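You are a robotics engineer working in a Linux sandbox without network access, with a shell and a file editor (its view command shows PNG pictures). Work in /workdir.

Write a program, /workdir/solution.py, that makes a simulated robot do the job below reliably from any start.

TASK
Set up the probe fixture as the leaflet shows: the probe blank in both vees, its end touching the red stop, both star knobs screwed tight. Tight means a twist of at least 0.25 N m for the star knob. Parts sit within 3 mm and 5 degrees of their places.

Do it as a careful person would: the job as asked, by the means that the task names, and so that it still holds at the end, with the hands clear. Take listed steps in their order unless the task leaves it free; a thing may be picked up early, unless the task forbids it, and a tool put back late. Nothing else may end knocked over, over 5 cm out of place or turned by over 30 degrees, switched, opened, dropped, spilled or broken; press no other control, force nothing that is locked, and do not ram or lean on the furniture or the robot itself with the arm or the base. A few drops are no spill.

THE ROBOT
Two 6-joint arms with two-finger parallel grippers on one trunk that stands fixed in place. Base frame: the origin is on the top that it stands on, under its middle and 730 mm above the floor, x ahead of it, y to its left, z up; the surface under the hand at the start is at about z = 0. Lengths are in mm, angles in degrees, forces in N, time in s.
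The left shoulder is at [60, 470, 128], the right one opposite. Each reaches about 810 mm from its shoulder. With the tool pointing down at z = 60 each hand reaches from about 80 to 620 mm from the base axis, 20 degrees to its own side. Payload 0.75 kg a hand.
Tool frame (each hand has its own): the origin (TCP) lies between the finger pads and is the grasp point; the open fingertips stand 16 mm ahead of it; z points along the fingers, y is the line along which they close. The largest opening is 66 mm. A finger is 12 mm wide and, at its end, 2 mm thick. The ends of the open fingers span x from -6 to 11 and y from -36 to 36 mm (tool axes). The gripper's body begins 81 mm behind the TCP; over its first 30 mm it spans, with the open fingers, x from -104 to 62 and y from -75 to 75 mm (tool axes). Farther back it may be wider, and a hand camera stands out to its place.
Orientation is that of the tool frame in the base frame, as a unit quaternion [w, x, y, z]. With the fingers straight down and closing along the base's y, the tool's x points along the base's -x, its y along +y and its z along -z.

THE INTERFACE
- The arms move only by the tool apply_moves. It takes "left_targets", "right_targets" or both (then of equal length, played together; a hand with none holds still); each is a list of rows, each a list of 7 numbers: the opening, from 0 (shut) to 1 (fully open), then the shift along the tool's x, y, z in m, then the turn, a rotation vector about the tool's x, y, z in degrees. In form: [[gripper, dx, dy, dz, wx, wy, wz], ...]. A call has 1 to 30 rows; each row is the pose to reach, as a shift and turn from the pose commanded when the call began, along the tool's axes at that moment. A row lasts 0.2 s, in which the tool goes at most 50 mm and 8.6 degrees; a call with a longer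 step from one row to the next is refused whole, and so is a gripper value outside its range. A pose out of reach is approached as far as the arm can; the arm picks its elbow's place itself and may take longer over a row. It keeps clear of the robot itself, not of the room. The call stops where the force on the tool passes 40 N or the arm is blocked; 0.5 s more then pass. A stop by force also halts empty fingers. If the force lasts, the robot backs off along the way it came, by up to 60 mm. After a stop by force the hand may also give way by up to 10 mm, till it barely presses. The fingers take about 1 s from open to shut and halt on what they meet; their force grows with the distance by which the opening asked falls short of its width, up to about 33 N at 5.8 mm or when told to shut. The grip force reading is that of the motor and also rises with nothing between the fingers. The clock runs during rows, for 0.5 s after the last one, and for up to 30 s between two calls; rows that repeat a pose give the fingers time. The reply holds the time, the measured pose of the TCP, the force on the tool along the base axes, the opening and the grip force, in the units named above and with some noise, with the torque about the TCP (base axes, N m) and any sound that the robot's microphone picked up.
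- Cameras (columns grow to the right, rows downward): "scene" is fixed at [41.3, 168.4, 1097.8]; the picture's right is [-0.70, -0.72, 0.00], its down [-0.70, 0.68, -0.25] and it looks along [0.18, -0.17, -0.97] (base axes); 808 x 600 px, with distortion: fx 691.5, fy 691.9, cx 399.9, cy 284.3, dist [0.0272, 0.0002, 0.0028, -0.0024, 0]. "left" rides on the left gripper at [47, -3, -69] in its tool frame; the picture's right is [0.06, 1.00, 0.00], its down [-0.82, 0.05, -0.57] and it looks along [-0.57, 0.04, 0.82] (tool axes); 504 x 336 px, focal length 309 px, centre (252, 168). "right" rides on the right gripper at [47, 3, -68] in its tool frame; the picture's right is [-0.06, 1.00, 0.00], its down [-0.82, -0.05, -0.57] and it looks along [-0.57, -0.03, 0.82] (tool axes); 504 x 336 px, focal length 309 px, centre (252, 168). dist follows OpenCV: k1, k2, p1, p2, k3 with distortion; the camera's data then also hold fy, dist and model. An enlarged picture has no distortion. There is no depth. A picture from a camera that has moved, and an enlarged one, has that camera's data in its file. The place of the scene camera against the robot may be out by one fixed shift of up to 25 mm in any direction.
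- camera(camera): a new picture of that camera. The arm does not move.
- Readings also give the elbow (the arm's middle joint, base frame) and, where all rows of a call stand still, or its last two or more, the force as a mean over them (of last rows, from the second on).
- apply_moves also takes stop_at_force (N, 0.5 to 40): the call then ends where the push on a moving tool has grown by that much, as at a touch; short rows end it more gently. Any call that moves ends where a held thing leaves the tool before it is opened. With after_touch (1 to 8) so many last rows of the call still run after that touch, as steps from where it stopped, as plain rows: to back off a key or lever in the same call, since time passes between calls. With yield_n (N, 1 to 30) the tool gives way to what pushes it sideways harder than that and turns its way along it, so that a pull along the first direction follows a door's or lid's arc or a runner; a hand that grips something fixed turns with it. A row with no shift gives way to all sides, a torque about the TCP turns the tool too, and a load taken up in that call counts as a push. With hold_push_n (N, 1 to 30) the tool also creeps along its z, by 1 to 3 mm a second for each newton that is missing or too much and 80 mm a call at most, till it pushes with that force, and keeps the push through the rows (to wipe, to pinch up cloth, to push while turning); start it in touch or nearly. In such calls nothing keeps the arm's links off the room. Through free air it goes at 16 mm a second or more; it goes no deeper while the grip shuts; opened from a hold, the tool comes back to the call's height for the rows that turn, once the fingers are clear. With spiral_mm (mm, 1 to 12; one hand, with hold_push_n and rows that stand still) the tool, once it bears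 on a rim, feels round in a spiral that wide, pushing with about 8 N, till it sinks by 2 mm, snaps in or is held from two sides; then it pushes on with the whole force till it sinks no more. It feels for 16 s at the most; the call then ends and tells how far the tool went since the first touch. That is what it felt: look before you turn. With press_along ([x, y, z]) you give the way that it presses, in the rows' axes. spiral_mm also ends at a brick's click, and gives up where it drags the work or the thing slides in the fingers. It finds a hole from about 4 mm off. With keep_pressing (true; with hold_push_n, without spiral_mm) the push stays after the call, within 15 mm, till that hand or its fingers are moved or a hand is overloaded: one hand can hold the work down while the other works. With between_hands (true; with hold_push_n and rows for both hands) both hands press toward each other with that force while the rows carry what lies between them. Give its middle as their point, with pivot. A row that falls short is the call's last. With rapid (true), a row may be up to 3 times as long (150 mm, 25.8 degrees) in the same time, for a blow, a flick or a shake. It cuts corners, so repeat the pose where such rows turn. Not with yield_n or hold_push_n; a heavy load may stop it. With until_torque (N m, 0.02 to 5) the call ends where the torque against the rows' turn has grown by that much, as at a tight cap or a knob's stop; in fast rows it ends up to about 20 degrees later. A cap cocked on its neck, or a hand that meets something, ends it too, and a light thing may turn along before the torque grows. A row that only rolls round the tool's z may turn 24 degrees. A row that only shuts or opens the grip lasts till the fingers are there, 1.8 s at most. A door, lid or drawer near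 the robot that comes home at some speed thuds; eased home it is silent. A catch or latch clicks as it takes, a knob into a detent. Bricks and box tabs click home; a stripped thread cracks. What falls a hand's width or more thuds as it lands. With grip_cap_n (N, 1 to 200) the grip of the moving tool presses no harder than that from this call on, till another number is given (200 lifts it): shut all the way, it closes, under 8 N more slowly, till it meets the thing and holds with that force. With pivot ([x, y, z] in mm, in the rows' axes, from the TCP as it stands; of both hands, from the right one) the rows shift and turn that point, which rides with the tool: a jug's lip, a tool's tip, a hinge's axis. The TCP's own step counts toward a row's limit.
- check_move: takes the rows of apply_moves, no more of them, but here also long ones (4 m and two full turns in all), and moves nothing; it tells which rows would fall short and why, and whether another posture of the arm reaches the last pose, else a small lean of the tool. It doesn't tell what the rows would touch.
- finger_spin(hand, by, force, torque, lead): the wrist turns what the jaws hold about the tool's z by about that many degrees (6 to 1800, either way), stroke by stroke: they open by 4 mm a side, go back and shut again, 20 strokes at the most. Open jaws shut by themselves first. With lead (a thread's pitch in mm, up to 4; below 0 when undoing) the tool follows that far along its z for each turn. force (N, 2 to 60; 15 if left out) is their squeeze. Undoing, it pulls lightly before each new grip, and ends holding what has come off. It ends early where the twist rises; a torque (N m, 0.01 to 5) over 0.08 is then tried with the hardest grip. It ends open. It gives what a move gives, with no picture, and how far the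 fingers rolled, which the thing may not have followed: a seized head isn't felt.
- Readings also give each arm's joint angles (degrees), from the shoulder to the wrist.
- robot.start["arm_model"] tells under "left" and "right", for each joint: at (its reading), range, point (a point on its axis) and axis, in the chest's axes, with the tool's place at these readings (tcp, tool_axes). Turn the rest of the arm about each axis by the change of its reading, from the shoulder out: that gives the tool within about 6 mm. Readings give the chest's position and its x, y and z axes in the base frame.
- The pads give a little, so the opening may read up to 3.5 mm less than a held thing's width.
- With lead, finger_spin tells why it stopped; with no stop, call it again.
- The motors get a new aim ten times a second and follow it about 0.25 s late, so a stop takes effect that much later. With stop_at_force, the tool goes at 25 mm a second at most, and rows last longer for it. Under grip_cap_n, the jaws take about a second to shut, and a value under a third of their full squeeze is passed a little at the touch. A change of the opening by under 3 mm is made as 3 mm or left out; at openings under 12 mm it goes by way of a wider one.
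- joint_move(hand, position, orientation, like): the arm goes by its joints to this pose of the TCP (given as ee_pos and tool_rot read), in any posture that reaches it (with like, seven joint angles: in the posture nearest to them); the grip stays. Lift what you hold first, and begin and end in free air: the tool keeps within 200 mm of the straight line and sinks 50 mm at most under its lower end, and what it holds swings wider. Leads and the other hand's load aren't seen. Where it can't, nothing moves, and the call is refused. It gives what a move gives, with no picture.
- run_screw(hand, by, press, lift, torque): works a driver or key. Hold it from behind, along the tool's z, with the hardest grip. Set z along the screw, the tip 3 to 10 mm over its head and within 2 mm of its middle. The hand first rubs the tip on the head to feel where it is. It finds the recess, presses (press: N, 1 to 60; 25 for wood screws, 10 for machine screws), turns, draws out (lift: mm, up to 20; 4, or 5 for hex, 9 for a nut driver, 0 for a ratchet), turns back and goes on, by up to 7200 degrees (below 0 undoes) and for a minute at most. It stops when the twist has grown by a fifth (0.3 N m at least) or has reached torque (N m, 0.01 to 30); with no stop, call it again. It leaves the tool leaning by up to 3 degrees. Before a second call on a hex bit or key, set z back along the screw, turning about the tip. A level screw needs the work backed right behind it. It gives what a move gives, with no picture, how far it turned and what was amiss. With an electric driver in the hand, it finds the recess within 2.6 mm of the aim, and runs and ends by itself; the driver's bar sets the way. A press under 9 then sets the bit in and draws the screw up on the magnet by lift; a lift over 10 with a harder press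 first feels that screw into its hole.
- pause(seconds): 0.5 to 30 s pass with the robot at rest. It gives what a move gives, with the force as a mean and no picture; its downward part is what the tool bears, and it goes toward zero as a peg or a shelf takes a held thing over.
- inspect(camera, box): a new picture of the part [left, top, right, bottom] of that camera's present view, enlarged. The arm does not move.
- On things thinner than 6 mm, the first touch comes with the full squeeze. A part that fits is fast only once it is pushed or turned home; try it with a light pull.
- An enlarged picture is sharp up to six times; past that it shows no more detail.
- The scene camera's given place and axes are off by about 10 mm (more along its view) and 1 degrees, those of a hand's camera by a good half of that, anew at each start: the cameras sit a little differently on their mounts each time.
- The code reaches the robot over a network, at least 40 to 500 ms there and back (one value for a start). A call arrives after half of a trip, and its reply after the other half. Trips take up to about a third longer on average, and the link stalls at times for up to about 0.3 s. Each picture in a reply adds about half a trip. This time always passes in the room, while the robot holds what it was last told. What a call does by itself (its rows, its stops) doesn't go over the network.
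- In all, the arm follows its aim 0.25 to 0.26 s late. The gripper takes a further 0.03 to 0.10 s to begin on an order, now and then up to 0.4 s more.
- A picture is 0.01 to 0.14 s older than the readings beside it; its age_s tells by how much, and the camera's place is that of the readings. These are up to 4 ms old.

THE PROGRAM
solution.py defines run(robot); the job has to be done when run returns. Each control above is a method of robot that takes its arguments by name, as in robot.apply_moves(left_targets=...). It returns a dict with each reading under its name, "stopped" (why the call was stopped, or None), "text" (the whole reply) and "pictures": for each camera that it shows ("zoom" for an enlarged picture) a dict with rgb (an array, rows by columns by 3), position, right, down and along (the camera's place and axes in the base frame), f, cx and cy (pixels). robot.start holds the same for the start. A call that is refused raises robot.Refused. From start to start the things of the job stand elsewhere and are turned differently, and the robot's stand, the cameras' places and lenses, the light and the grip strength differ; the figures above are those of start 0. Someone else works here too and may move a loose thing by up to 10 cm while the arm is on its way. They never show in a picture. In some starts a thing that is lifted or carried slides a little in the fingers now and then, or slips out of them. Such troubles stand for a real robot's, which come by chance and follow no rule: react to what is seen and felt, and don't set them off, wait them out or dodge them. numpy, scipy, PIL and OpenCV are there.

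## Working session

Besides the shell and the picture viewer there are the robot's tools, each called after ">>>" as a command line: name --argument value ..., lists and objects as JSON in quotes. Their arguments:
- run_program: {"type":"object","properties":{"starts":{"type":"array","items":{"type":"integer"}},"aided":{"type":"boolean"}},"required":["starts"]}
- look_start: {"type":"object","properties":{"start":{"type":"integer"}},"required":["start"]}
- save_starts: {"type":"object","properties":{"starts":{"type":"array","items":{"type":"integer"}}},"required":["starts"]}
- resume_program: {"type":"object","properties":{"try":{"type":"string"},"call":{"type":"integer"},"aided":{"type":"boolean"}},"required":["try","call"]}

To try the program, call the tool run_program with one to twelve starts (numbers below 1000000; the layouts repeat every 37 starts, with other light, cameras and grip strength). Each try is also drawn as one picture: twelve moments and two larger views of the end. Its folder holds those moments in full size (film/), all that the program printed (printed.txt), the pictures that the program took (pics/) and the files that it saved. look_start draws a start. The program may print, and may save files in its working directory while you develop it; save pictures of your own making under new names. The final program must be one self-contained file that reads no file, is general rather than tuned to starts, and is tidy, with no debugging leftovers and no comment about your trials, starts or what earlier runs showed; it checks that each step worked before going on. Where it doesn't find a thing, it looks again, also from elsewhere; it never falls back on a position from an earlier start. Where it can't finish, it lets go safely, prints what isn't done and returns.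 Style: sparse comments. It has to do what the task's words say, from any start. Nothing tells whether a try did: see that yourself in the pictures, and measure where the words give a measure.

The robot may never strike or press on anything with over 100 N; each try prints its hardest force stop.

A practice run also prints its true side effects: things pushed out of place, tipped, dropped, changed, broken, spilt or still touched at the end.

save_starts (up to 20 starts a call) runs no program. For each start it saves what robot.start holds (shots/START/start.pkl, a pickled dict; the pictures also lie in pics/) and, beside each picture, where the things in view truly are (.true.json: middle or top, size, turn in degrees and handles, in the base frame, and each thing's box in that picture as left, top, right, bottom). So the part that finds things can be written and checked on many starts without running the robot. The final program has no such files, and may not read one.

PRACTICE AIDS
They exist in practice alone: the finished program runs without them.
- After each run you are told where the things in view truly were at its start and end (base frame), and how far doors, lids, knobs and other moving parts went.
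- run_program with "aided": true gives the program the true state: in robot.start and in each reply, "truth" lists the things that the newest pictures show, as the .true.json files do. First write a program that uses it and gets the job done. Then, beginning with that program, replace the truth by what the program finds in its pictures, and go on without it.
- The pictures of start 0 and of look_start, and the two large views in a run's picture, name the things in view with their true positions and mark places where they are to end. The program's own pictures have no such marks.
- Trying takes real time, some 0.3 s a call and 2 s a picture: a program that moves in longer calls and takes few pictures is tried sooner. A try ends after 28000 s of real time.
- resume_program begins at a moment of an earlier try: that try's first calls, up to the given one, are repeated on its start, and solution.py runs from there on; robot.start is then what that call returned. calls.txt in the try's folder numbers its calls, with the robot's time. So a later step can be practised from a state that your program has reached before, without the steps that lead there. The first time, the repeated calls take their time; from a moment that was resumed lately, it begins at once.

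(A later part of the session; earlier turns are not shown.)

```bash
cd /workdir; cat src/a_base.py src/b_sight.py
```

```text
import copy
import time

import cv2
import numpy as np
from scipy import ndimage
from scipy.optimize import least_squares
from scipy.spatial.transform import Rotation

UP = np.array([0.0, 0.0, 1.0])


def unit(v):
    v = np.asarray(v, float)
    return v / np.linalg.norm(v)


def rot(v):
    """Matrix of a rotation vector in degrees."""
    return cv2.Rodrigues(np.radians(np.asarray(v, float)))[0]


def rotvec(R):
    return Rotation.from_matrix(R).as_rotvec(degrees=True)


def frame(R=None, p=(0, 0, 0)):
    T = np.eye(4)
    if R is not None:
        T[:3, :3] = R
    T[:3, 3] = p
    return T


def inv(T):
    return frame(T[:3, :3].T, -T[:3, :3].T @ T[:3, 3])


def nudged(T, d, about):
    """A pose turned about a point by d[:3] and shifted by d[3:]."""
    R = rot(d[:3])
    return frame(R, about - R @ about + d[3:]) @ T


def apply(T, pts):
    return np.asarray(pts, float) @ T[:3, :3].T + T[:3, 3]


def shifted(T, d):
    T = np.array(T)
    T[..., :3, 3] += d
    return T


def heading(deg):
    return np.array([np.cos(np.radians(deg)), np.sin(np.radians(deg)), 0.0])


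def azimuth(v):
    return np.degrees(np.arctan2(v[1], v[0]))


def wrap(a):
    return (a + 180) % 360 - 180


def angle_between(a, b):
    return np.degrees(np.arccos(np.clip(unit(a) @ unit(b), -1, 1)))


def tool_axes(yaw, lean=0.0):
    """Fingers down with the camera looking toward yaw; lean swings the fingertips that way."""
    return rot([0, 0, yaw]) @ rot([0, 180 - lean, 0])


class Chain:
    """Kinematics of one arm: waist, shoulder, elbow, forearm roll, wrist pitch, wrist roll."""

    def __init__(self, model, chest):
        keep = [0, 1, 3, 4, 5, 6]
        pts = np.array(model["point"])[keep]
        self.shoulder = pts[1] + chest
        self.upper = np.linalg.norm(pts[2] - pts[1])
        self.fore = np.linalg.norm(pts[4] - pts[2])
        self.hand = np.linalg.norm(np.array(model["tcp"]) - pts[4])
        self.range = np.array(model["range"])[keep]
        d, out = pts[2] - pts[1], heading(azimuth(pts[4] - pts[1]))
        self.crook = np.degrees(np.arctan2(d @ out, d[2])) - model["at"][1]

    def links(self, q):
        """Joint origins, joint axes and the tool frame."""
        Rw = rot([0, 0, q[0]])
        side = Rw[:, 1]
        elbow = self.shoulder + Rw @ rot([0, q[1] + self.crook, 0]) @ UP * self.upper
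        Rf = Rw @ rot([0, q[1] + q[2], 0])
        wrist = elbow + Rf[:, 2] * self.fore
        Rr = Rf @ rot([0, 0, q[3]])
        Rt = Rr @ rot([0, q[4], 0]) @ rot([0, 0, q[5]])
        origins = np.array([self.shoulder, self.shoulder, elbow, wrist, wrist, wrist])
        axes = np.array([UP, side, side, Rf[:, 2], Rr[:, 1], Rt[:, 2]])
        return origins, axes, frame(Rt, wrist + Rt[:, 2] * self.hand)

    def forward(self, q):
        return self.links(q)[2]

    def inverse(self, T):
        """Elbow-up joint angles of one pose or many; out of reach the arm is stretched."""
        w = T[..., :3, 3] - T[..., :3, 2] * self.hand - self.shoulder
        c = np.clip(((w * w).sum(-1) - self.upper ** 2 - self.fore ** 2) / (2 * self.upper * self.fore), -1, 1)
        waist, bend = np.arctan2(w[..., 1], w[..., 0]), np.arccos(c)
        lean = np.arctan2(np.hypot(w[..., 0], w[..., 1]), w[..., 2]) - np.arctan2(self.fore * np.sin(bend), self.upper + self.fore * c)
        cw, sw, cp, sp = np.cos(waist), np.sin(waist), np.cos(lean + bend), np.sin(lean + bend)
        M = np.stack([cp * cw, cp * sw, -sp, -sw, cw, 0 * cw, sp * cw, sp * sw, cp], -1).reshape(*np.shape(c), 3, 3) @ T[..., :3, :3]
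        q = np.stack([waist, lean, bend, np.arctan2(M[..., 1, 2], M[..., 0, 2]), np.arccos(np.clip(M[..., 2, 2], -1, 1)),
                      np.arctan2(M[..., 2, 1], -M[..., 2, 0])], -1)
        return np.degrees(q) + [0, -self.crook, self.crook, 0, 0, 0]

    def margin(self, q):
        """Degrees to the nearest joint limit or singular posture."""
        limits = np.minimum(q - self.range[:, 0], self.range[:, 1] - q).min(-1)
        return np.minimum.reduce([limits, q[..., 2] - self.crook - 14, q[..., 4] - 12, 100 - np.abs(q[..., 3])])

    def overhang(self, q):
        """How far the upper arm swings out sideways behind the shoulder."""
        back = -self.upper * np.sin(np.radians(q[..., 1]))
        return -back * np.sin(np.radians(q[..., 0])) * np.sign(self.shoulder[1])


def read_pose(reply, side):
    w, x, y, z = reply[side + "_tool_rot"]
    return frame(Rotation.from_quat([x, y, z, w]).as_matrix(), reply[side + "_ee_pos"])


LIGHT = np.log(np.arange(256, dtype=np.float32) + 6)
LENS = 309.0
FINGER_EDGES = [((16.4, 19.5, -24), (8.5, 1.7, 15.5), 3), ((8.4, 1.2, 16), (8.4, 0.3, 16), 0.5),
                ((7.7, 0, 16), (-0.9, 0, 16), 1.5), ((-1.6, 0, 15.5), (-17.8, 4.5, -29), 3)]
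FINGER_SHADE = [(x, y, z) for x0, x1, y0, y1, z in ((-2, 9, -0.4, 2, 16.5), (-11.5, 14.3, 2.1, 14, -10), (-22, 20.5, 5, 28, -40), (-36, 38, 6, 64, -62))
                for x in (x0, x1) for y in (y0, y1)]


def ramp(x, lo, hi):
    return np.clip((x - lo) / (hi - lo), 0, 1)


def tones(rgb):
    """Log brightness, redness and blueness."""
    c = LIGHT[rgb]
    return np.stack([c.mean(-1), c[..., 0] - c[..., 1], c[..., 2] - c[..., 1]], -1)


def remap(image, uv, how=cv2.INTER_LINEAR, outside=None):
    flat = np.asarray(uv, np.float32).reshape(-1, 2)
    grid = np.concatenate([flat, np.zeros((-len(flat) % 512 or 512, 2), np.float32)]).reshape(-1, 512, 2)
    border = cv2.BORDER_REPLICATE if outside is None else cv2.BORDER_CONSTANT
    out = cv2.remap(image, grid, None, how, borderMode=border, borderValue=outside or 0)
    return out.reshape(-1, *image.shape[2:])[:len(flat)].reshape(*np.shape(uv)[:-1], *image.shape[2:])


def lens_frame(picture):
    axes = np.array([picture["right"], picture["down"], picture["along"]]).T
    return frame(Rotation.from_matrix(axes).as_matrix(), picture["position"])


class View:
    """A hand camera's picture, with its pose as the arm's calibration gives it."""

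    def __init__(self, rig, picture, width):
        self.rig, self.width = rig, width
        self.rgb = cv2.GaussianBlur(np.ascontiguousarray(picture["rgb"][..., :3]), (3, 3), 0.6)
        self.f, self.centre = picture["f"], np.array([picture["cx"], picture["cy"]]) - 0.5
        self.q = rig.chain.inverse(lens_frame(picture) @ inv(rig.given_mount))
        self.refresh()

    def refresh(self):
        self.set_pose(self.rig.camera_pose(self.q))
        self.hidden = np.zeros(self.rgb.shape[:2], np.uint8)
        for side in (-1, 1):
            c = apply(inv(self.rig.mount), finger_points(FINGER_SHADE, self.width, side))
            uv = c[:, :2] / np.maximum(c[:, 2:], 3) * self.f + self.centre
            for piece in (uv[:12], uv[8:]):
                cv2.fillConvexPoly(self.hidden, cv2.convexHull(np.round(piece).astype(np.int32)), 1)

    def set_pose(self, T):
        self.T, self.eye = T, T[:3, 3]

    def project(self, X):
        c = (X - self.eye) @ self.T[:3, :3]
        return c[..., :2] / np.maximum(c[..., 2:], 1) * self.f + self.centre

    def rays(self, uv):
        xy = (np.asarray(uv, float) - self.centre) / self.f
        return np.concatenate([xy, np.ones_like(xy[..., :1])], -1) @ self.T[:3, :3].T

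    def scale(self, point):
        """Pixels to the millimetre at a point."""
        return self.f / max((point - self.eye) @ self.T[:3, 2], 1)

    def clear(self, uv):
        return remap(self.hidden, uv, cv2.INTER_NEAREST, 1) == 0

    def tones(self, uv):
        return tones(remap(self.rgb, uv)) - self.rig.mat

    def normals(self, X, tangent):
        """Image points, and image normals that point to the tangent's right as the camera sees it."""
        uv = self.project(X)
        d = self.project(X + 0.1 * tangent) - uv
        d /= np.linalg.norm(d, axis=-1, keepdims=True) + 1e-9
        return uv, np.stack([-d[..., 1], d[..., 0]], -1)

    def slopes(self, X, normal, about):
        """How far each point moves along its image normal for a turn (degrees) about a point and for a shift."""
        c = (X - self.eye) @ self.T[:3, :3]
        g = np.column_stack([normal, -(normal * c[:, :2]).sum(1) / c[:, 2]]) * (self.f / c[:, 2:]) @ self.T[:3, :3].T
        return np.hstack([np.radians(np.cross(X - about, g)), g])

    def profiles(self, uv, normal, offsets):
        line = uv[:, None] + normal[:, None] * offsets[:, None]
        along = np.stack([normal[:, 1], -normal[:, 0]], -1)[:, None]
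        rgb = remap(self.rgb, np.stack([line - 1.3 * along, line, line + 1.3 * along])).astype(np.float32).mean(0)
        return rgb, self.clear(line)

    def find_edges(self, uv, normal, reach, rise=None, masked=True):
        """Offset along the normal and strength of the best edge; rise weights the change of tones if its sense is known."""
        step = max(0.5, reach / 12)
        k = max(1, round(1 / step))
        n = int(reach / step) + k + 1
        offsets = np.arange(-n, n + 1) * step
        rgb, clear = self.profiles(uv, normal, offsets)
        if not masked:
            clear = np.ones_like(clear)
        d = (rgb[:, 2 * k:] - rgb[:, :-2 * k]) / (ndimage.uniform_filter1d(rgb, 6 * k + 1, 1)[:, k:-k] + 14)
        d = np.stack([d.mean(-1), d[..., 0] - d[..., 1], d[..., 2] - d[..., 1]], -1)
        e = np.sqrt((d * d) @ [1, 4, 2])
        if rise is not None:
            signed = (d * rise[:, None]).sum(-1)
            e = np.where(np.abs(rise).sum(1)[:, None] > 0, np.maximum(signed, 0), e)
        offsets = offsets[k:-k]
        a, b, c = e[:, :-2], e[:, 1:-1], e[:, 2:]
        peaks = (b >= a) & (b > c) & clear[:, :-2 * k - 2] & clear[:, 2 * k + 2:]
        j = (peaks * np.sqrt(np.minimum(b, 0.6)) * np.exp(-(offsets[1:-1] / reach) ** 2)).argmax(1)
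        i = np.arange(len(j))
        a, b, c = a[i, j], b[i, j], c[i, j]
        found = peaks[i, j]
        return offsets[j + 1] + found * step / 2 * (a - c) / np.minimum(a - 2 * b + c, -1e-6), b * found


def is_mat(t):
    return ramp(t[..., 1], 0.16, 0.07) * ramp(t[..., 2], 0.32, 0.2)


def is_wood(t):
    return ramp(t[..., 1], 0.22, 0.34) * ramp(t[..., 1], 1.0, 0.8) * ramp(t[..., 2], -0.06, -0.18)


def is_grey(t):
    return ramp(t[..., 1], 0.07, 0.16) * ramp(t[..., 1], 0.6, 0.45) * ramp(t[..., 2], -0.18, -0.06) * ramp(t[..., 2], 0.5, 0.35)


def segment(a, b, spacing):
    a, b = np.asarray(a, float), np.asarray(b, float)
    n = max(2, round(np.linalg.norm(b - a) / spacing))
    return a + (b - a) * ((np.arange(n) + 0.5) / n)[:, None], np.tile(unit(b - a), (n, 1))


def circle(centre, radius, n):
    a = (np.arange(n) + 0.5) * 2 * np.pi / n
    out = np.column_stack([np.cos(a), np.sin(a), np.zeros(n)])
    return centre + radius * out, np.cross(UP, out)


def joined(pieces):
    return tuple(np.concatenate(column) for column in zip(*pieces))


def finger_points(points, width, side):
    return (np.asarray(points, float) + [0, width / 2, 0]) * [1, side, 1]


def finger_outline(width):
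    pieces = []
    for side in (-1, 1):
        for a, b, spacing in FINGER_EDGES:
            X, t = segment(*finger_points([a, b], width, side), spacing)
            pieces.append((X, t * side))
    return joined(pieces)
```

```bash
cd /workdir; cat src/c_calib.py src/d_shapes.py
```

```text
PLATE_HALF, PLATE_TOP = (130, 65), 20.0
BOARD_HALF, BOARD_TOP = (130.3, 125.3), 9.0
HOLES = np.array([(-50, -42), (-50, -8), (50, -42), (50, -8), (-105, 30), (110.3, -25), (-50, 48), (50, 48)], float)


class Rig:
    """An arm's true geometry: joint offsets, sag under gravity, the camera's mount, link lengths and the base's seat."""

    SPREAD = np.array([2, 1, 1, 4, 3, 3, 0.08, 0.15, 0.5, 0.4, 0.7, 0.7, 0.7, 7, 7, 7, 1, 1, 0.3, 0.3, 1, 1, 1.5])

    def __init__(self, start, side):
        self.side = side
        self.chain = Chain(start["arm_model"][side], np.array(start["chest position"]))
        self.given_mount = inv(read_pose(start, side)) @ lens_frame(start["pictures"][side])
        self.mat = np.zeros(3, np.float32)
        self.fingers_seen = False
        self.set_errors(np.zeros(len(self.SPREAD)))

    def set_errors(self, x):
        self.errors = x
        self.bracket = frame(rot(x[10:13]) @ self.given_mount[:3, :3], self.given_mount[:3, 3] + x[13:16])
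        if not self.fingers_seen:
            self.mount = self.bracket
        self.real = copy.copy(self.chain)
        self.real.upper += x[16]
        self.real.fore += x[17]
        R = rot([x[18], x[19], 0])
        self.seat = frame(R, self.chain.shoulder - R @ self.chain.shoulder + x[20:])

    def weight_torques(self, q):
        origins, axes, T = self.chain.links(q)
        masses = ((0.8, (origins[1] + origins[2]) / 2, 1), (0.65, (origins[2] + origins[3]) / 2, 2),
                  (0.9, origins[3] + 75 * T[:3, 2], 4))
        lever = np.array([sum(m * (p - origins[j]) for m, p, last in masses if last >= j) for j in range(1, 5)])
        return 9.8e-3 * (lever[:, 0] * axes[1:5, 1] - lever[:, 1] * axes[1:5, 0])

    def slack(self, q):
        return self.errors[:6] + np.r_[0, self.errors[6:10] * self.weight_torques(q), 0]

    def camera_pose(self, q):
        return self.seat @ self.real.forward(q + self.slack(q)) @ self.bracket

    def true_pose(self, q):
        return self.camera_pose(q) @ inv(self.mount)

    def rough_joints(self, T):
        return self.real.inverse(inv(self.seat) @ T @ self.mount @ inv(self.bracket)) - self.errors[:6]

    def joints_for(self, T):
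        """The readings at which the tool truly has this pose."""
        q = self.rough_joints(T)
        return q + self.errors[:6] - self.slack(q)

    def twists(self, q):
        """The camera's turn about the origin and its shift for each error."""
        def turns(axes, points):
            return np.hstack([axes, np.radians(np.cross(points, axes))])

        def shifts(axes):
            return np.hstack([np.zeros_like(axes), axes])

        origins, axes, T = self.real.links(q + self.slack(q))
        joints = turns(axes, origins)
        return np.vstack([joints, joints[1:5] * self.weight_torques(q)[:, None],
                          turns(T[:3, :3].T, (T @ self.bracket)[:3, 3]), shifts(T[:3, :3].T),
                          shifts(np.array([unit(origins[2] - origins[1]), axes[3]])),
                          turns(np.eye(3)[:2], origins[0]), shifts(np.eye(3))]).T

    def locate_fingers(self, views):
        """Finds the camera's place against the fingers; returns the misfit in pixels."""
        prior, moved = np.diag(np.array([0.25, 0.25, 1, 1.2, 1.2, 1.5]) ** -2), np.zeros(6)
        self.mount, self.fingers_seen = self.bracket, True
        for reach in (25, 16, 10, 6, 4, 2, 2):
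            H, g, misfit = prior.copy(), -prior @ moved, []
            for view in views:
                view.set_pose(self.mount)
                X, t = finger_outline(view.width)
                uv, n = view.normals(X, t)
                zoom, noise = view.f / LENS, max(0.4, reach / 5)
                offset, strength = view.find_edges(uv, n, reach * zoom, np.tile([1.0, 0, 0], (len(X), 1)), masked=False)
                good = (strength > 0.25) & (uv > 3).all(1) & (uv < np.array(view.rgb.shape[1::-1]) - 4).all(1)
                J, r = -view.slopes(X[good], n[good], view.eye) / zoom, offset[good] / zoom
                w = pull(r, noise) * 0.1 / noise ** 2
                H, g = H + J.T @ (J * w[:, None]), g + J.T @ (w * r)
                misfit += np.abs(r).tolist()
            d = np.linalg.solve(H, g)
            self.mount, moved = nudged(self.mount, d, self.mount[:3, 3]), moved + d
        for view in views:
            view.refresh()
        return np.median(misfit) if len(misfit) > 30 * len(views) else np.inf


class Landmark:
    """A flat slab on the table: the plate or a parts board."""

    def __init__(self, half, top, colour, holes=()):
        self.half, self.top, self.colour, self.holes = np.array(half, float), top, colour, holes
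        self.place = None

    @property
    def T(self):
        return frame(rot([0, 0, self.place[2]]), [*self.place[:2], 0])

    def covers(self, X, margin=0.0):
        return (np.abs(apply(inv(self.T), X)[..., :2]) < self.half + margin).all(-1)

    def outline(self, eye, fine):
        eye = apply(inv(self.T), eye)
        corners = self.half * [(-1, -1), (1, -1), (1, 1), (-1, 1)]
        pieces = []
        for a, b in zip(corners, np.roll(corners, -1, 0)):
            facing = (eye[:2] - a) @ [b[1] - a[1], a[0] - b[0]] > 0
            z = self.top if len(self.holes) else 1.4 if facing else self.top - 0.7
            X, t = segment([*a, z], [*b, z], 7)
            pieces.append((X, t, np.zeros(len(X), bool)))
        for hole in self.holes if fine else ():
            pieces.append((*circle([*hole, self.top - 0.3], 4.1, 12), np.ones(12, bool)))
        return joined(pieces)

    def observe(self, view, reach, cover=None):
        """Model points, the image points that match them and the image normals."""
        X, t, hole = self.outline(view.eye, reach < 6)
        W = apply(self.T, X)
        uv, n = view.normals(W, t @ self.T[:3, :3].T)
        keep = view.clear(uv) & ((W - view.eye) @ view.T[:3, 2] > 30) & (np.linalg.norm(W - view.eye, axis=1) < 520)
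        if cover is not None and keep.any():
            keep[keep] = ~cover(view.eye, W[keep])
        X, uv, n, hole = X[keep], uv[keep], n[keep], hole[keep]
        if len(X) < 6:
            return None
        if reach < 6:
            offset, strength = view.find_edges(uv, n, reach, np.where(hole[:, None], [1.0, 0, 0], [0, -3.0, 0]))
            beyond = is_mat(view.tones(uv + n * (offset[:, None] + 4)))
            good = (strength > 0.1) & (hole | (beyond > 0.5))
        else:
            offsets = np.arange(-reach - 5, reach + 6)
            line = uv[:, None] + n[:, None] * offsets[:, None]
            seen, clear = view.tones(line), view.clear(line)
            inner, outer = (ndimage.uniform_filter1d(kind(seen) * clear, 5, 1) for kind in (self.colour, is_mat))
            fit = inner[:, 2:-8] * outer[:, 8:-2]
            j = (fit * np.exp(-0.5 * (offsets[5:-5] / reach) ** 2)).argmax(1)
            offset, good = offsets[5:-5][j], fit[np.arange(len(j)), j] > 0.4
        if good.sum() < 6:
            return None
        return X[good], (uv + n * offset[:, None])[good], n[good]

    def search(self, views, xs, ys, turns):
        """Rough place from colour alone; returns how well it fits."""
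        step = 5
        grid = np.stack([*np.meshgrid(np.arange(xs[0] - 170, xs[1] + 170, step), np.arange(ys[0] - 170, ys[1] + 170, step))], -1)
        X = np.concatenate([grid, np.full_like(grid[..., :1], self.top)], -1).astype(float)
        own, mat, seen = np.zeros((3, *X.shape[:2]), np.float32)
        for view in views:
            uv = view.project(X)
            clear = view.clear(uv) & (np.linalg.norm(X - view.eye, axis=-1) < 520)
            t = view.tones(uv)
            own += clear * self.colour(t) * (t[..., 0] > 3.7)
            mat += clear * is_mat(t)
            seen += clear
        own, mat = own / (seen + 0.3), mat / (seen + 0.3)
        local = np.stack(np.meshgrid(*[np.arange(-34, 35) * step] * 2), -1)
        best = -1
        for turn in turns:
            out = (np.abs(local @ rot([0, 0, turn])[:2, :2]) - self.half).max(-1)
            inside, ring = ((m / m.sum()).astype(np.float32) for m in (out < 0, (out > 0) & (out < 20)))
            score = cv2.matchTemplate(own - mat, inside, cv2.TM_CCORR) + cv2.matchTemplate(mat - own, ring, cv2.TM_CCORR)
            j, i = np.unravel_index(score.argmax(), score.shape)
            if score[j, i] > best:
                best, self.place = score[j, i], np.array([*grid[j + 34, i + 34], turn], float)
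        return best


def pull(residual, scale):
    return 1 / (1 + (residual / scale) ** 2)


class Calibration:
    """Fits both arms' errors and the landmarks' places to all that was seen of the landmarks and fingers."""

    PLAY = np.array([0.04] * 3 + [0.15] * 3)

    def __init__(self, rigs):
        self.rigs = rigs
        self.marks = {side: Landmark(BOARD_HALF, BOARD_TOP, is_wood) for side in rigs}
        self.marks["plate"] = Landmark(PLATE_HALF, PLATE_TOP, is_grey, HOLES)
        self.sightings = {}

    def measure(self, views, reach, cover=None):
        for view in views:
            for name, mark in self.marks.items():
                seen = None if mark.place is None else mark.observe(view, reach, cover)
                self.sightings.pop((view, name), None)
                if seen:
                    self.sightings[view, name] = seen

    def solve(self, scale, rounds=2):
        m = len(Rig.SPREAD)
        size = 2 * m + 3 * len(self.marks)
        slots = {side: slice(m * k, m * k + m) for k, side in enumerate(self.rigs)}
        places = {name: slice(2 * m + 3 * k, 2 * m + 3 * k + 3) for k, name in enumerate(self.marks)}
        views = {view for view, _ in self.sightings}
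        for _ in range(rounds):
            H, g = np.eye(size) * 1e-4, np.zeros(size)
            for side, rig in self.rigs.items():
                H[slots[side], slots[side]] += np.diag(rig.SPREAD ** -2.0)
                g[slots[side]] -= rig.errors / rig.SPREAD ** 2
            twists = {view: view.rig.twists(view.q) for view in views}
            for (view, name), (X, uv, n) in self.sightings.items():
                mark = self.marks[name]
                W = apply(mark.T, X)
                r = ((view.project(W) - uv) * n).sum(1)
                A = view.slopes(W, n, view.eye)
                w = pull(r, scale) * 0.3 / scale ** 2
                N, b = A.T @ (A * w[:, None]), A.T @ (w * r)
                soften = np.linalg.inv(np.eye(6) + N * self.PLAY ** 2)
                B = np.zeros((6, size))
                B[:, slots[view.rig.side]] = -twists[view]
                B[:, places[name]] = np.array([[0, 0, 0, 1, 0, 0], [0, 0, 0, 0, 1, 0], [0, 0, 1, *np.radians(np.cross(mark.T[:3, 3], UP))]]).T
                B[3:] += np.radians(np.cross(B[:3].T, view.eye)).T
                H += B.T @ soften @ N @ B
                g -= B.T @ soften @ b
            d = np.linalg.solve(H, g)
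            for side, rig in self.rigs.items():
                rig.set_errors(rig.errors + d[slots[side]])
            for name, mark in self.marks.items():
                if mark.place is not None:
                    mark.place = mark.place + d[places[name]]
            for view in views:
                view.set_pose(view.rig.camera_pose(view.q))

    def settle(self, views, reaches):
        for reach in reaches:
            self.measure(views, reach)
            self.solve(max(0.5, reach / 4))
            for view in views:
                view.refresh()

    def misfit(self, views, name):
        """Median distance in pixels between a landmark's edges and the model's, and their number."""
        r = [((view.project(apply(self.marks[name].T, X)) - uv) * n).sum(1)
             for (view, other), (X, uv, n) in self.sightings.items() if other == name and view in views]
        r = np.abs(np.concatenate(r)) if r else np.array([9.0])
        return np.median(r), len(r)


def learn_mat_colour(views):
    t = np.concatenate([tones(view.rgb[::6, ::6]).reshape(-1, 3) for view in views])
    t = t[t[:, 0] > 3.9]
    green = t[t[:, 1] < np.percentile(t[:, 1], 10) + 0.1]
    views[0].rig.mat = np.array([0, *np.median(green[:, 1:], 0)], np.float32)


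def densify(points, spacing):
    """Rows of points with more put in between, so that no step is longer than the spacing."""
    out = [points[:1]]
        n = int(np.ceil(np.linalg.norm(b - a, axis=-1).max() / spacing))
        out.append(np.linspace(a, b, n + 1)[1:])
    return np.concatenate(out)


class Shape:
    """A solid lofted through closed loops of points; marks are circles (centre, radius) drawn on its top."""

    def __init__(self, loops, depth, marks=()):
        self.depth = depth
        P = densify(loops, 3.0)
        Q = np.roll(P, -1, 1)
        area = np.cross(Q[:-1] - P[1:], Q[1:] - P[:-1]) / 2
        normal = area / (np.linalg.norm(area, axis=-1, keepdims=True) + 1e-9)
        self.skin = ((P[:-1] + P[1:] + Q[:-1] + Q[1:]) / 4).reshape(-1, 3)
        self.area = area.reshape(-1, 3)
        self.corners = np.unique(loops.reshape(-1, 3).round(3), axis=0)
        self.centre = (self.corners.min(0) + self.corners.max(0)) / 2
        self.radius = np.linalg.norm(self.corners - self.centre, axis=1).max()
        groups = [(P[1:-1], Q[1:-1], normal[:-1], normal[1:]), (P[1:], P[:-1], np.roll(normal, 1, 1), normal)]
        a, b, n1, n2 = (np.concatenate([g[k].reshape(-1, 3) for g in groups]) for k in range(4))
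        bend = (n1 * n2).sum(1)
        real = (bend < 0.9999) & (np.linalg.norm(b - a, axis=1) > 0.05)
        pieces = [((a + b)[real] / 2, (b - a)[real], n1[real], n2[real], bend[real] < 0.87)]
        for centre, radius in marks:
            X, t = circle(centre, radius, 20)
            pieces.append((X, t * radius * np.pi / 10, np.tile(UP, (20, 1)), np.tile(UP, (20, 1)), np.ones(20, bool)))
        self.mid, self.span, self.n1, self.n2, self.sharp = joined(pieces)

    def unhidden(self, X, eye):
        way = (eye - X) / np.linalg.norm(eye - X, axis=1, keepdims=True)
        steps = np.array([1, 2, 3.5, 5.5, 8, 11, 15, 20, 26, 33])[:, None, None]
        return self.depth(X + steps * way).max(0) < 0.1

    def edges(self, eye):
        """Visible edges: midpoints, spans, and whether they are outline, with the outside to the span's right."""
        sight = eye - self.mid
        front1, front2 = (self.n1 * sight).sum(1) > 0, (self.n2 * sight).sum(1) > 0
        pick = np.flatnonzero((front1 != front2) | (self.sharp & front1))
        pick = pick[self.unhidden(self.mid[pick], eye)]
        return self.mid[pick], self.span[pick] * np.where(front2[pick], -1, 1)[:, None], (front1 != front2)[pick]

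    def faces(self, eye, count):
        """Points spread evenly over what the eye sees, and the area that they cover."""
        seen = np.maximum(self.area @ unit(eye - self.centre), 0).cumsum()
        X = self.skin[np.searchsorted(seen, (np.arange(count) + 0.5) / count * seen[-1])]
        keep = self.unhidden(X, eye)
        return X[keep], seen[-1] * keep.mean()


def turned(profile, rings=(), lobes=0):
    """Solid of revolution from rows of radius, height and depth of the lobes' hollows."""
    rows = np.array([(*row, 0)[:3] for row in [(0, profile[0][1]), *profile, (0, profile[-1][1])]], float)
    a = np.linspace(0, 2 * np.pi, 8 * lobes or 28, endpoint=False)
    r = rows[:, :1] - rows[:, 2:] * (1 - np.cos(lobes * a)) / 2
    heights = rows[:, 1] + np.arange(len(rows)) * 1e-4

    def depth(X):
        x, y, z = np.moveaxis(X, -1, 0)
        wall = np.interp(z, heights, rows[:, 0])
        if lobes:
            wall = wall - np.interp(z, heights, rows[:, 2]) * (1 - np.cos(lobes * np.arctan2(y, x))) / 2
        return np.minimum(wall - np.hypot(x, y), np.minimum(z - heights[0], heights[-1] - z))

    loops = np.stack([r * np.cos(a), r * np.sin(a), rows[:, 1:2] + 0 * a], -1)
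    return Shape(loops, depth, [(UP * z, radius) for radius, z in rings])


def block(width, profile, holes=()):
    """A bar along y whose top follows rows of y and height."""
    ys, tops = np.array(profile, float).T
    counts = np.ceil(np.array([tops.max(), width] * 2) / 3).astype(int)
    square = np.array([(-1, -1), (-1, 1), (1, 1), (1, -1), (-1, -1)], float)
    u, v = np.concatenate([np.linspace(a, b, n, endpoint=False) for a, b, n in zip(square, square[1:], counts)]).T
    stations = [(ys[0], tops[0], 0), *((y, top, 1) for y, top in profile), (ys[-1], tops[-1], 0)]
    loops = np.array([np.column_stack([u * size * width / 2, y + 0 * u, (1 + v * size) * top / 2]) for y, top, size in stations])

    def depth(X):
        x, y, z = np.moveaxis(X, -1, 0)
        return np.minimum.reduce([width / 2 - np.abs(x), y - ys[0], ys[-1] - y, z, np.interp(y, ys, tops) - z])

    return Shape(loops, depth, [(np.array([0, y, np.interp(y, ys, tops)]), radius) for y, radius in holes])


def match_edges(shape, T, view, reach):
    """For each visible edge: how it moves with the pose, how far off (mm) the picture has it, its strength and its length."""
    X, span, _ = shape.edges(apply(inv(T), view.eye))
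    X, span, centre = apply(T, X), span @ T[:3, :3].T, apply(T, shape.centre)
    uv, normal = view.normals(X, span)
    keep = view.clear(uv)
    if keep.sum() < 4:
        return np.zeros((0, 6)), *np.zeros((3, 0))
    X, span, uv, normal, scale = X[keep], span[keep], uv[keep], normal[keep], view.scale(centre)
    offset, strength = view.find_edges(uv, normal, max(1.5, reach * scale))
    length = np.linalg.norm(np.cross(span, unit(centre - view.eye)), axis=1)
    return view.slopes(X, normal, centre) / scale, offset / scale, strength, length


def fit_pose(shape, T, views, reaches, prior):
    """Pulls a pose onto the pictures' edges; prior is the information matrix that holds it where it was."""
    moved = np.zeros(6)
    for reach in reaches:
        H, g = prior.copy(), -prior @ moved
        centre = apply(T, shape.centre)
        for view in views:
            J, r, strength, length = match_edges(shape, T, view, reach)
            noise = max(reach / 3, 0.4 / view.scale(centre), 0.12)
            w = length * ramp(strength, 0.04, 0.25) * pull(r, noise) * 0.2 / noise ** 2
            H += J.T @ (J * w[:, None])
            g += J.T @ (w * r)
        d = np.linalg.solve(H, g)
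        T, moved = nudged(T, d, centre), moved + d
    return T
```

```bash
cd /workdir; cat src/e_arm.py src/f_world.py
```

```text
FULL_WIDTH = 66.0
FINGERTIP = np.array([3.4, 0.0, 16.0])


class Blocked(Exception):
    """A move in free air was stopped."""


class Arm:
    """One arm, steered in true poses; its commands lead the joints by their friction."""

    BAND = np.array([0.22, 0.7, 0.5, 0.45, 0.35, 0.22])
    CLOSE_ENOUGH = np.array([0.02, 0.04, 0.04, 0.35, 0.3, 0.25])

    def __init__(self, robot, side):
        self.robot, self.side = robot, side
        self.rig = Rig(robot.start, side)
        self.chain = self.rig.chain
        self.grip, self.droop, self.way = 1.0, np.zeros(6), np.zeros(6)
        self.take(robot.start)
        self.aim = self.q

    def take(self, reply):
        self.reply = reply
        self.q = self.chain.inverse(read_pose(reply, self.side))
        self.width = reply[self.side + "_width"]

    @property
    def pose(self):
        return self.rig.true_pose(self.q)

    def send(self, aims, **options):
        """Plays joint vectors as rows; returns why the robot stopped, if it did."""
        for k in range(0, len(aims), 30):
            back, rows = inv(self.chain.forward(self.aim)), []
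            for q in aims[k:k + 30]:
                D = back @ self.chain.forward(q)
                rows.append([self.grip, *(D[:3, 3] / 1000).tolist(), *rotvec(D[:3, :3]).tolist()])
            self.take(self.robot.apply_moves(**{self.side + "_targets": rows}, **options))
            if self.reply["stopped"]:
                self.aim, self.way = self.q, np.zeros(6)
                return self.reply["stopped"]
            self.aim = q

    def steps(self, a, b, pace):
        """Rows from one joint vector to another, at most pace millimetres each."""
        n = 1
        while True:
            rows = np.linspace(a, b, n + 1)
            poses = [self.chain.forward(q) for q in rows]
            moves = [inv(A) @ B for A, B in zip(poses, poses[1:])]
            over = max(max(np.linalg.norm(D[:3, 3]) / pace, np.linalg.norm(rotvec(D[:3, :3])) / 8.3) for D in moves)
            if over <= 1:
                return list(rows[1:])
            n = max(n + 1, int(n * over))

    def lead(self, q, last, share=1.0):
        """The command that brings the joints from last to q."""
        way = np.sign(q - last)
        return q - self.droop + way * self.BAND * np.where(way == self.way, 1, share)

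    def learn(self, before):
        moved = np.abs(self.q - before) > [0.04, 0.1, 0.1, 0.2, 0.2, 0.2]
        self.way = np.where(moved, np.sign(self.q - before), self.way)
        lag = self.q - self.aim
        self.droop = np.where(moved, lag + self.way * self.BAND, np.clip(self.droop, lag - self.BAND, lag + self.BAND))

    def follow(self, path, pace=45.0, rest=1):
        """Moves through joint vectors in free air."""
        rows, last = [self.aim], self.q
        for q in path:
            rows += self.steps(rows[-1], self.lead(q, last), pace)
            before, last = last, q
        stopped = self.send(rows[1:] + rows[-1:] * rest)
        if stopped:
            raise Blocked(stopped)
        self.learn(before)

    def straight(self, T, start=None):
        start = self.pose if start is None else start
        d, turn = T[:3, 3] - start[:3, 3], rotvec(T[:3, :3] @ start[:3, :3].T)
        n = int(np.linalg.norm(d) / 25) + 1
        return [self.rig.joints_for(frame(rot(turn * k / n) @ start[:3, :3], start[:3, 3] + d * k / n)) for k in range(1, n + 1)]

    def slide(self, T, pace=25.0, rest=1):
        self.follow(self.straight(T), pace, rest)

    def wanted_joints(self, T, point):
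        """Joints that put a point of the tool where T has it, leaving alone those that are close enough."""
        q = self.rig.joints_for(T)
        idle = np.abs(q - self.q) < self.CLOSE_ENOUGH
        q[3:] = np.where(idle, self.q, q)[3:]
        origins, axes, _ = self.chain.links(q)
        J = np.radians(np.cross(axes[:3], apply(T, point) - origins[:3])).T
        q[:3] += np.linalg.solve(J.T @ J + 0.01 * np.eye(3), J.T @ (apply(T, point) - apply(self.rig.true_pose(q), point)))
        return q, np.abs(q - self.q) < self.CLOSE_ENOUGH

    def correct(self, T, point=FINGERTIP, pace=8.0):
        """One step of feedback toward a pose."""
        q, idle = self.wanted_joints(T, point)
        before = self.q
        rows = self.steps(self.aim, np.where(idle, self.aim, self.lead(q, self.q, 0.8)), pace)
        stopped = self.send(rows + rows[-1:])
        if stopped:
            raise Blocked(stopped)
        self.learn(before)

    def error(self, T, point=FINGERTIP):
        return apply(self.pose, point) - apply(T, point)

    def settle(self, T, point=FINGERTIP, across=0.3, height=0.8, tries=7):
        for _ in range(tries):
            d = self.error(T, point)
            if np.hypot(*d[:2]) < across and abs(d[2]) < height and np.linalg.norm(rotvec(self.pose[:3, :3].T @ T[:3, :3])) < 0.8:
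                return True
            self.correct(T, point)
        return False

    def advance(self, d, pace=4.0, **options):
        """Shifts the command by d, whatever the tool meets."""
        change = self.rig.joints_for(shifted(self.pose, d)) - self.rig.joints_for(self.pose)
        way = np.where(np.abs(change) > self.CLOSE_ENOUGH / 3, np.sign(change), self.way)
        rows = self.steps(self.aim, self.aim + change + 0.8 * (way - self.way) * self.BAND, pace)
        self.way = way
        return self.send(rows + rows[-1:], **options)

    def open_to(self, width, **options):
        self.grip = float(np.clip(width / FULL_WIDTH, 0, 1))
        self.send([self.aim] * 2, **options)

    def look(self, point=None, span=60.0):
        """A picture, enlarged about a point to that many millimetres of height if one is given."""
        if point is None:
            return View(self.rig, self.robot.camera(camera=self.side)["pictures"][self.side], self.width)
        c = apply(inv(self.rig.camera_pose(self.q)), point)
        half = np.clip(span / 2 * LENS / c[2], 28, 168) * np.array([1.5, 1])
        middle = np.clip(c[:2] / c[2] * LENS + [252, 168], half, [504, 336] - half)
        box = np.round([*(middle - half), *(middle + half)]).astype(int).tolist()
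        return View(self.rig, self.robot.inspect(camera=self.side, box=box)["pictures"]["zoom"], self.width)


def spun(count):
    return [frame(rot([0, 0, 360 * k / count])) for k in range(count)]


def flipped(length):
    return frame(rot([0, 180, 0]), [0, 0, length])


def on_plate(x, y, z, R=None):
    return frame(R, [x, y, PLATE_TOP + z])


class Kind:
    """A kind of part: its shape, its seats on the plate and the ways to hold it.

    Holds are rows of: point between the pads, closing axis' turn about z, width, leans, depths behind the fingertips.
    Entry is the height over its seat at which its point meets its mate.
    """

    def __init__(self, name, side, shape, likenesses, seats, entry, holds, point=(0, 0, 0), round_=True):
        self.name, self.side, self.shape, self.seats, self.entry = name, side, shape, seats, entry
        self.likenesses, self.point, self.round = np.array(likenesses), np.array(point, float), round_
        rows = [(frame(rot([0, 0, turn]), at) @ frame(rot([0, 180 - lean, 0])) @ frame(p=[0, 0, depth] - FINGERTIP), width, 0.25 * k)
                for at, turn, width, leans, depths in holds for lean in leans for k, depth in enumerate(depths)]
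        self.grasps, self.widths, self.flaws = (np.array(column) for column in zip(*rows))


def both_ways(*angles):
    return sorted({sign * a for a in angles for sign in (-1, 1)})


SLIGHT = both_ways(0, 10, 20, 30, 40)
ANY = both_ways(0, 10, 20, 30, 40, 45, 50, 60, 75, 90, 105, 120, 130, 135, 140, 150, 165, 180)
SPIGOT = [(3.2, 0), (4, 0.8), (4, 12)]
STUDS, STUD_TOP, CLAMP_HEIGHT = [(-50, 16), (50, 16)], 54.0, 23.3
STUD = turned([(4, 0), (4, STUD_TOP - 1), (3, STUD_TOP)])

PIN = Kind("dowel pin", "left", turned([(3.2, 0), (3.95, 0.8), (3.95, 29.2), (3.2, 30)]),
           spun(24) + [flipped(30) @ T for T in spun(24)], [on_plate(x, y, -14) for x, y in HOLES[:4]], 14,
           [((0, 0, 23), 0, 8, both_ways(0, 10, 20, 30, 40, 45, 50), (4, 2, 0, -0.7))])
VEE = Kind("vee block", "left", block(28.1, [(-26, 22), (-3.45, 22), (0, 18.5), (3.45, 22), (26, 22)], [(-17, 5.05), (17, 5.05)]),
           spun(2), [on_plate(x, -25, 0) for x in (-50, 50)], 16,
           [((0, 0, 13), 90, 28, SLIGHT, (5, 2)), ((0, 0, 13), -90, 28, SLIGHT, (5, 2)), ((0, 0, 13), 0, 52, SLIGHT, (5, 2))], round_=False)
SETTER = Kind("height setter", "right", turned([*SPIGOT, (12, 12), (12, 26.7), (6.9, 26.7), (6.9, 34.4)]),
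              spun(24), [on_plate(*HOLES[4], -12)], 12, [((0, 0, 21), 0, 24, ANY, (4, 2))])
STOP = Kind("end stop", "right", turned([*SPIGOT, (9.95, 12), (9.95, 42.9), (8.8, 44)]),
            spun(24), [on_plate(*HOLES[5], -12)], 12, [((0, 0, 30), 0, 20, ANY, (6, 4, 2))])
POST = Kind("heel post", "right", turned([*SPIGOT, (7.9, 12), (7.9, 35.3), (2.95, 35.3), (2.95, 42.5), (2.2, 43.3)]),
            spun(24), [on_plate(x, y, -12) for x, y in HOLES[6:]], 12, [((0, 0, 25), 0, 16, ANY, (6, 4, 2))])
BLANK = Kind("probe blank", "left", turned([(2, 0), (2, 199)]), spun(24) + [flipped(199) @ T for T in spun(24)],
             [on_plate(HOLES[5][0] - 10 - 199, -25, 21.3, rot([0, 90, 0]))], 3,
             [((0, 0, 99.5), 0, 4, both_ways(70, 80, 90, 100, 110), (4,))], (0, 0, 99.5))
STRAP = Kind("strap clamp", "right", block(21.8, [(-44.9, 4.4), (-23, 11), (44.9, 11)], [(4, 4.4), (35.7, 3.8)]),
             spun(1), [on_plate(x, y - 4, CLAMP_HEIGHT) for x, y in STUDS], STUD_TOP - CLAMP_HEIGHT,
             [((0, 4, 6), turn, 22, SLIGHT, (3, 1)) for turn in (-90, 90)], (0, 4, 0), round_=False)
WASHER = Kind("washer", "right", turned([(10.8, 0), (10.8, 4)], [(4.6, 4)]), spun(24) + [flipped(4) @ T for T in spun(24)],
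              [on_plate(x, y, CLAMP_HEIGHT + 11) for x, y in STUDS], STUD_TOP - CLAMP_HEIGHT - 11,
              [((0, 0, 2), 0, 22, SLIGHT, (3, 1))])
KNOB = Kind("star knob", "right", turned([(8.9, 0), (8.9, 10.9), (14.9, 10.9, 1.1), (19.9, 16, 2.2), (19.9, 22.3, 2.2), (14.9, 25, 1.1)],
                                         [(6.6, 25), (4.7, 25)], 7),
            spun(7), [on_plate(x, y, CLAMP_HEIGHT + 15) for x, y in STUDS], STUD_TOP - CLAMP_HEIGHT - 15,
            [((0, 0, 19), turn, 39, ANY, (6, 3)) for turn in (0, 180)])
STEPS = [PIN, VEE, SETTER, STOP, POST, BLANK, STRAP, WASHER, KNOB]


class Part:
    def __init__(self, kind, T, level=False):
        self.kind, self.T, self.level = kind, T, level
        self.seat, self.views = None, []

    @property
    def centre(self):
        return apply(self.T, self.kind.shape.centre)


def slab(x, y, length, width, height):
    return block(length, [(-width / 2, height), (width / 2, height)]), frame(p=[x, y, 0])


FURNISHINGS = {
    "left": [slab(-70, 0, 26, 180, 17), slab(80, -55, 26, 9, 33), slab(80, 55, 26, 9, 33)],
    "right": [slab(90, 0, 26, 180, 23), slab(14.5, -30, 7, 7, 17), slab(5, -89, 7, 7, 17), slab(-78, -60, 12, 12, 17), slab(-78, -100, 12, 12, 17)],
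    "plate": [(STUD, on_plate(x, y, 0)) for x, y in STUDS]}


class Terrain:
    """Heights of all that stands on the table, on a grid."""

    CELL, CORNER, SIZE = 2.0, np.array([-160.0, -700.0]), (480, 700)

    def __init__(self):
        self.height = np.zeros(self.SIZE, np.float32)
        self.grown = {}

    def cells(self, X):
        ij = np.clip(((X[..., :2] - self.CORNER) / self.CELL).astype(int), 0, np.array(self.SIZE) - 1)
        return ij[..., 0], ij[..., 1]

    @classmethod
    def grid(cls):
        xy = (np.indices(cls.SIZE).transpose(1, 2, 0) + 0.5) * cls.CELL + cls.CORNER
        return np.concatenate([xy, np.zeros((*cls.SIZE, 1))], -1)

    def add(self, shape, T):
        X = apply(T, shape.skin)
        for d in ((-0.7, -0.7, 0), (-0.7, 0.7, 0), (0.7, -0.7, 0), (0.7, 0.7, 0)):
            np.maximum.at(self.height, self.cells(X + d), X[:, 2])

    def under(self, X, margin=0):
        """The greatest height within a margin round each point."""
        if margin not in self.grown:
            size = 2 * round(margin / self.CELL) + 1
            self.grown[margin] = cv2.dilate(self.height, cv2.getStructuringElement(cv2.MORPH_ELLIPSE, (size, size)))
        return self.grown[margin][self.cells(X)]

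    def hides(self, eye, X):
        way = (eye - X) / np.linalg.norm(eye - X, axis=1, keepdims=True)
        P = X + np.arange(3, 80, 3)[:, None, None] * way
        return (P[..., 2] < self.under(P, 2) - 0.5).any(0)


FINGER_HULL = np.array([(x0 + (x1 - x0) * u, y, z)
                        for x0, x1, y0, y1, z in ((-1.6, 8.4, 0, 1.6, 16), (-3, 9.2, 0.4, 3.4, 12), (-5.2, 10.4, 1, 6, 6), (-8, 12, 1.8, 9.6, -2),
                                                  (-11.7, 14, 2.8, 14, -12), (-16, 16.4, 4, 19.5, -24), (-22, 20, 5, 27, -40), (-32, 32, 6, 42, -60))
                        for u in np.linspace(0, 1, 5) for y in (y0, (y0 + y1) / 2, y1)])
BODY_HULL = np.array([(x, y, -81) for x in np.linspace(-104, 62, 9) for y in np.linspace(-75, 75, 8)]
                     + [(x, y, -125) for x in (-104, -20, 66) for y in (-75, 0, 75)]
                     + [(x, y, z) for x, z in ((34, -72), (60, -60)) for y in (-22, 0, 22)]
                     + [(x, y, -220) for x in (-55, 55) for y in (-55, 55)])
WALL_ROOM = 68.0


def posture_cost(arm, poses):
    """How awkward each pose is for the arm; infinite where it cannot be taken."""
    q = arm.rig.rough_joints(poses)
    margin, overhang = arm.chain.margin(q), arm.chain.overhang(q)
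    tilt = np.degrees(np.arccos(np.clip(-poses[..., 2, 2], -1, 1)))
    cost = (tilt / 30) ** 2 + 3 * ramp(margin, 16, 3) ** 2 + ramp(overhang, 40, WALL_ROOM) + (q[..., 5] / 400) ** 2
    return np.where((margin > 3) & (overhang < WALL_ROOM) & (tilt < 58), cost, np.inf)


def crowding_cost(terrain, poses, openings):
    """How near the gripper comes to other things; infinite where it would touch them."""
    R, p = poses[:, :3, :3].transpose(0, 2, 1), poses[:, None, :3, 3]
    half = FINGER_HULL + openings[:, None, None] * [0, 0.5, 0]
    F, B = np.concatenate([half, half * [1, -1, 1]], 1) @ R + p, BODY_HULL @ R + p
    tight, near, loose = ((F[..., 2] - terrain.under(F, margin)).min(1) for margin in (0, 2, 6))
    body = (B[..., 2] - terrain.under(B, 14)).min(1)
    cost = 0.6 * ramp(tight, 2.5, 0.5) + 2.5 * (near < 0.3) + 0.6 * (loose < 0.3) + 1.5 * ramp(body, 15, 3)
    return np.where((tight > 0.3) & (body > 3) & (np.abs(B[..., 1]).max(1) < 600), cost, np.inf)


def retreat(poses):
    """The way up that keeps the open fingers beside the part."""
    y = poses[..., :3, 1]
    way = UP - y * y[..., 2:]
    return way / (np.linalg.norm(way, axis=-1, keepdims=True) + 1e-9)


def tool_costs(arm, terrain, poses, openings, rise):
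    """Cost of gripper poses (rows: grasps, columns: likenesses) that are come to from so far above."""
    cost = posture_cost(arm, poses) + 0.5 * posture_cost(arm, shifted(poses, UP * rise)) + 8 * poses[..., 2, 1] ** 2
    i, j = np.nonzero(np.isfinite(cost))
    for k in range(0, len(i), 200):
        some = i[k:k + 200], j[k:k + 200]
        at, width = poses[some], np.minimum(openings[some[0]], FULL_WIDTH)
        cost[some] += np.maximum(crowding_cost(terrain, at, width), crowding_cost(terrain, shifted(at, 12 * retreat(at)), width))
    return cost


def raised(arm, T, level):
    """The pose with the fingertips lifted to a level, drawn in if that is out of reach."""
    T = shifted(T, UP * max(0, level - apply(T, FINGERTIP)[2]))
    inward = unit((arm.chain.shoulder - T[:3, 3]) * [1, 1, 0])
    while arm.rig.rough_joints(T)[2] - arm.chain.crook < 14:
        T = shifted(T, 4 * inward)
    return T


def route(arm, terrain, T, load):
    """Joint vectors that lead over everything to T; load holds the points of what is carried, in tool axes."""
    half = FINGER_HULL[::7] + [0, arm.width / 2, 0]
    hull = np.vstack([half, half * [1, -1, 1], BODY_HULL, load])
    start = arm.pose
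    for level, detour in ((0, False), (100, False), (125, False), (150, False), (190, False), (150, True)):
        a, b = raised(arm, start, level), raised(arm, T, level)
        stops = [arm.rig.joints_for(a), arm.rig.joints_for(b)]
        if detour:
            stops.insert(1, np.r_[(stops[0][0] + stops[1][0]) / 2, -8, 98, 0, 90, (stops[0][5] + stops[1][5]) / 2])
        line = np.concatenate([np.linspace(p, q, 14) for p, q in zip(stops, stops[1:])])
        X = np.array([apply(arm.rig.true_pose(q), hull) for q in line])
        if detour or (X[..., 2] - terrain.under(X, 14)).min() > 16 and arm.chain.overhang(line).max() < WALL_ROOM + 3:
            up = arm.straight(a) if np.linalg.norm(a - start) > 3 else []
            down = arm.straight(T, b) if np.linalg.norm(b - T) > 0.1 else []
            return up + stops[1:] + down


SIGHT_LINE = unit([-0.36, 0, 0.93])


def viewpoints(arm, terrain, point, distance, count):
    """Tool poses that show a point from well separated sides."""
    axes = np.array([tool_axes(yaw, lean) for yaw in range(0, 360, 15) for lean in (-30, -15, -5, 10, 25, 40)])
    poses = np.tile(np.eye(4), (len(axes), 1, 1))
    poses[:, :3, :3], rays = axes, axes @ SIGHT_LINE
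    poses[:, :3, 3] = point - rays * distance - axes @ arm.rig.mount[:3, 3]
    cost = 0.4 * posture_cost(arm, poses) + crowding_cost(terrain, shifted(poses, -22 * UP), np.full(len(poses), FULL_WIDTH))
    P = point - rays * np.arange(25, 90, 4)[:, None, None]
    cost += 3 * (P[..., 2] < terrain.under(P, 6)).any(0) + ((rays[:, 2] + 0.88) / 0.14) ** 2 * 0.3
    q, last, chosen = arm.rig.rough_joints(poses), arm.q, []
    for _ in range(count):
        total = cost + np.abs(q - last).max(1) / 200
        k = total.argmin()
        if not np.isfinite(total[k]):
            break
        chosen.append(poses[k])
        last = q[k]
        cost = cost + 5 * ramp(np.degrees(np.arccos(np.clip(rays @ rays[k], -1, 1))), 42, 0)
    return chosen
```

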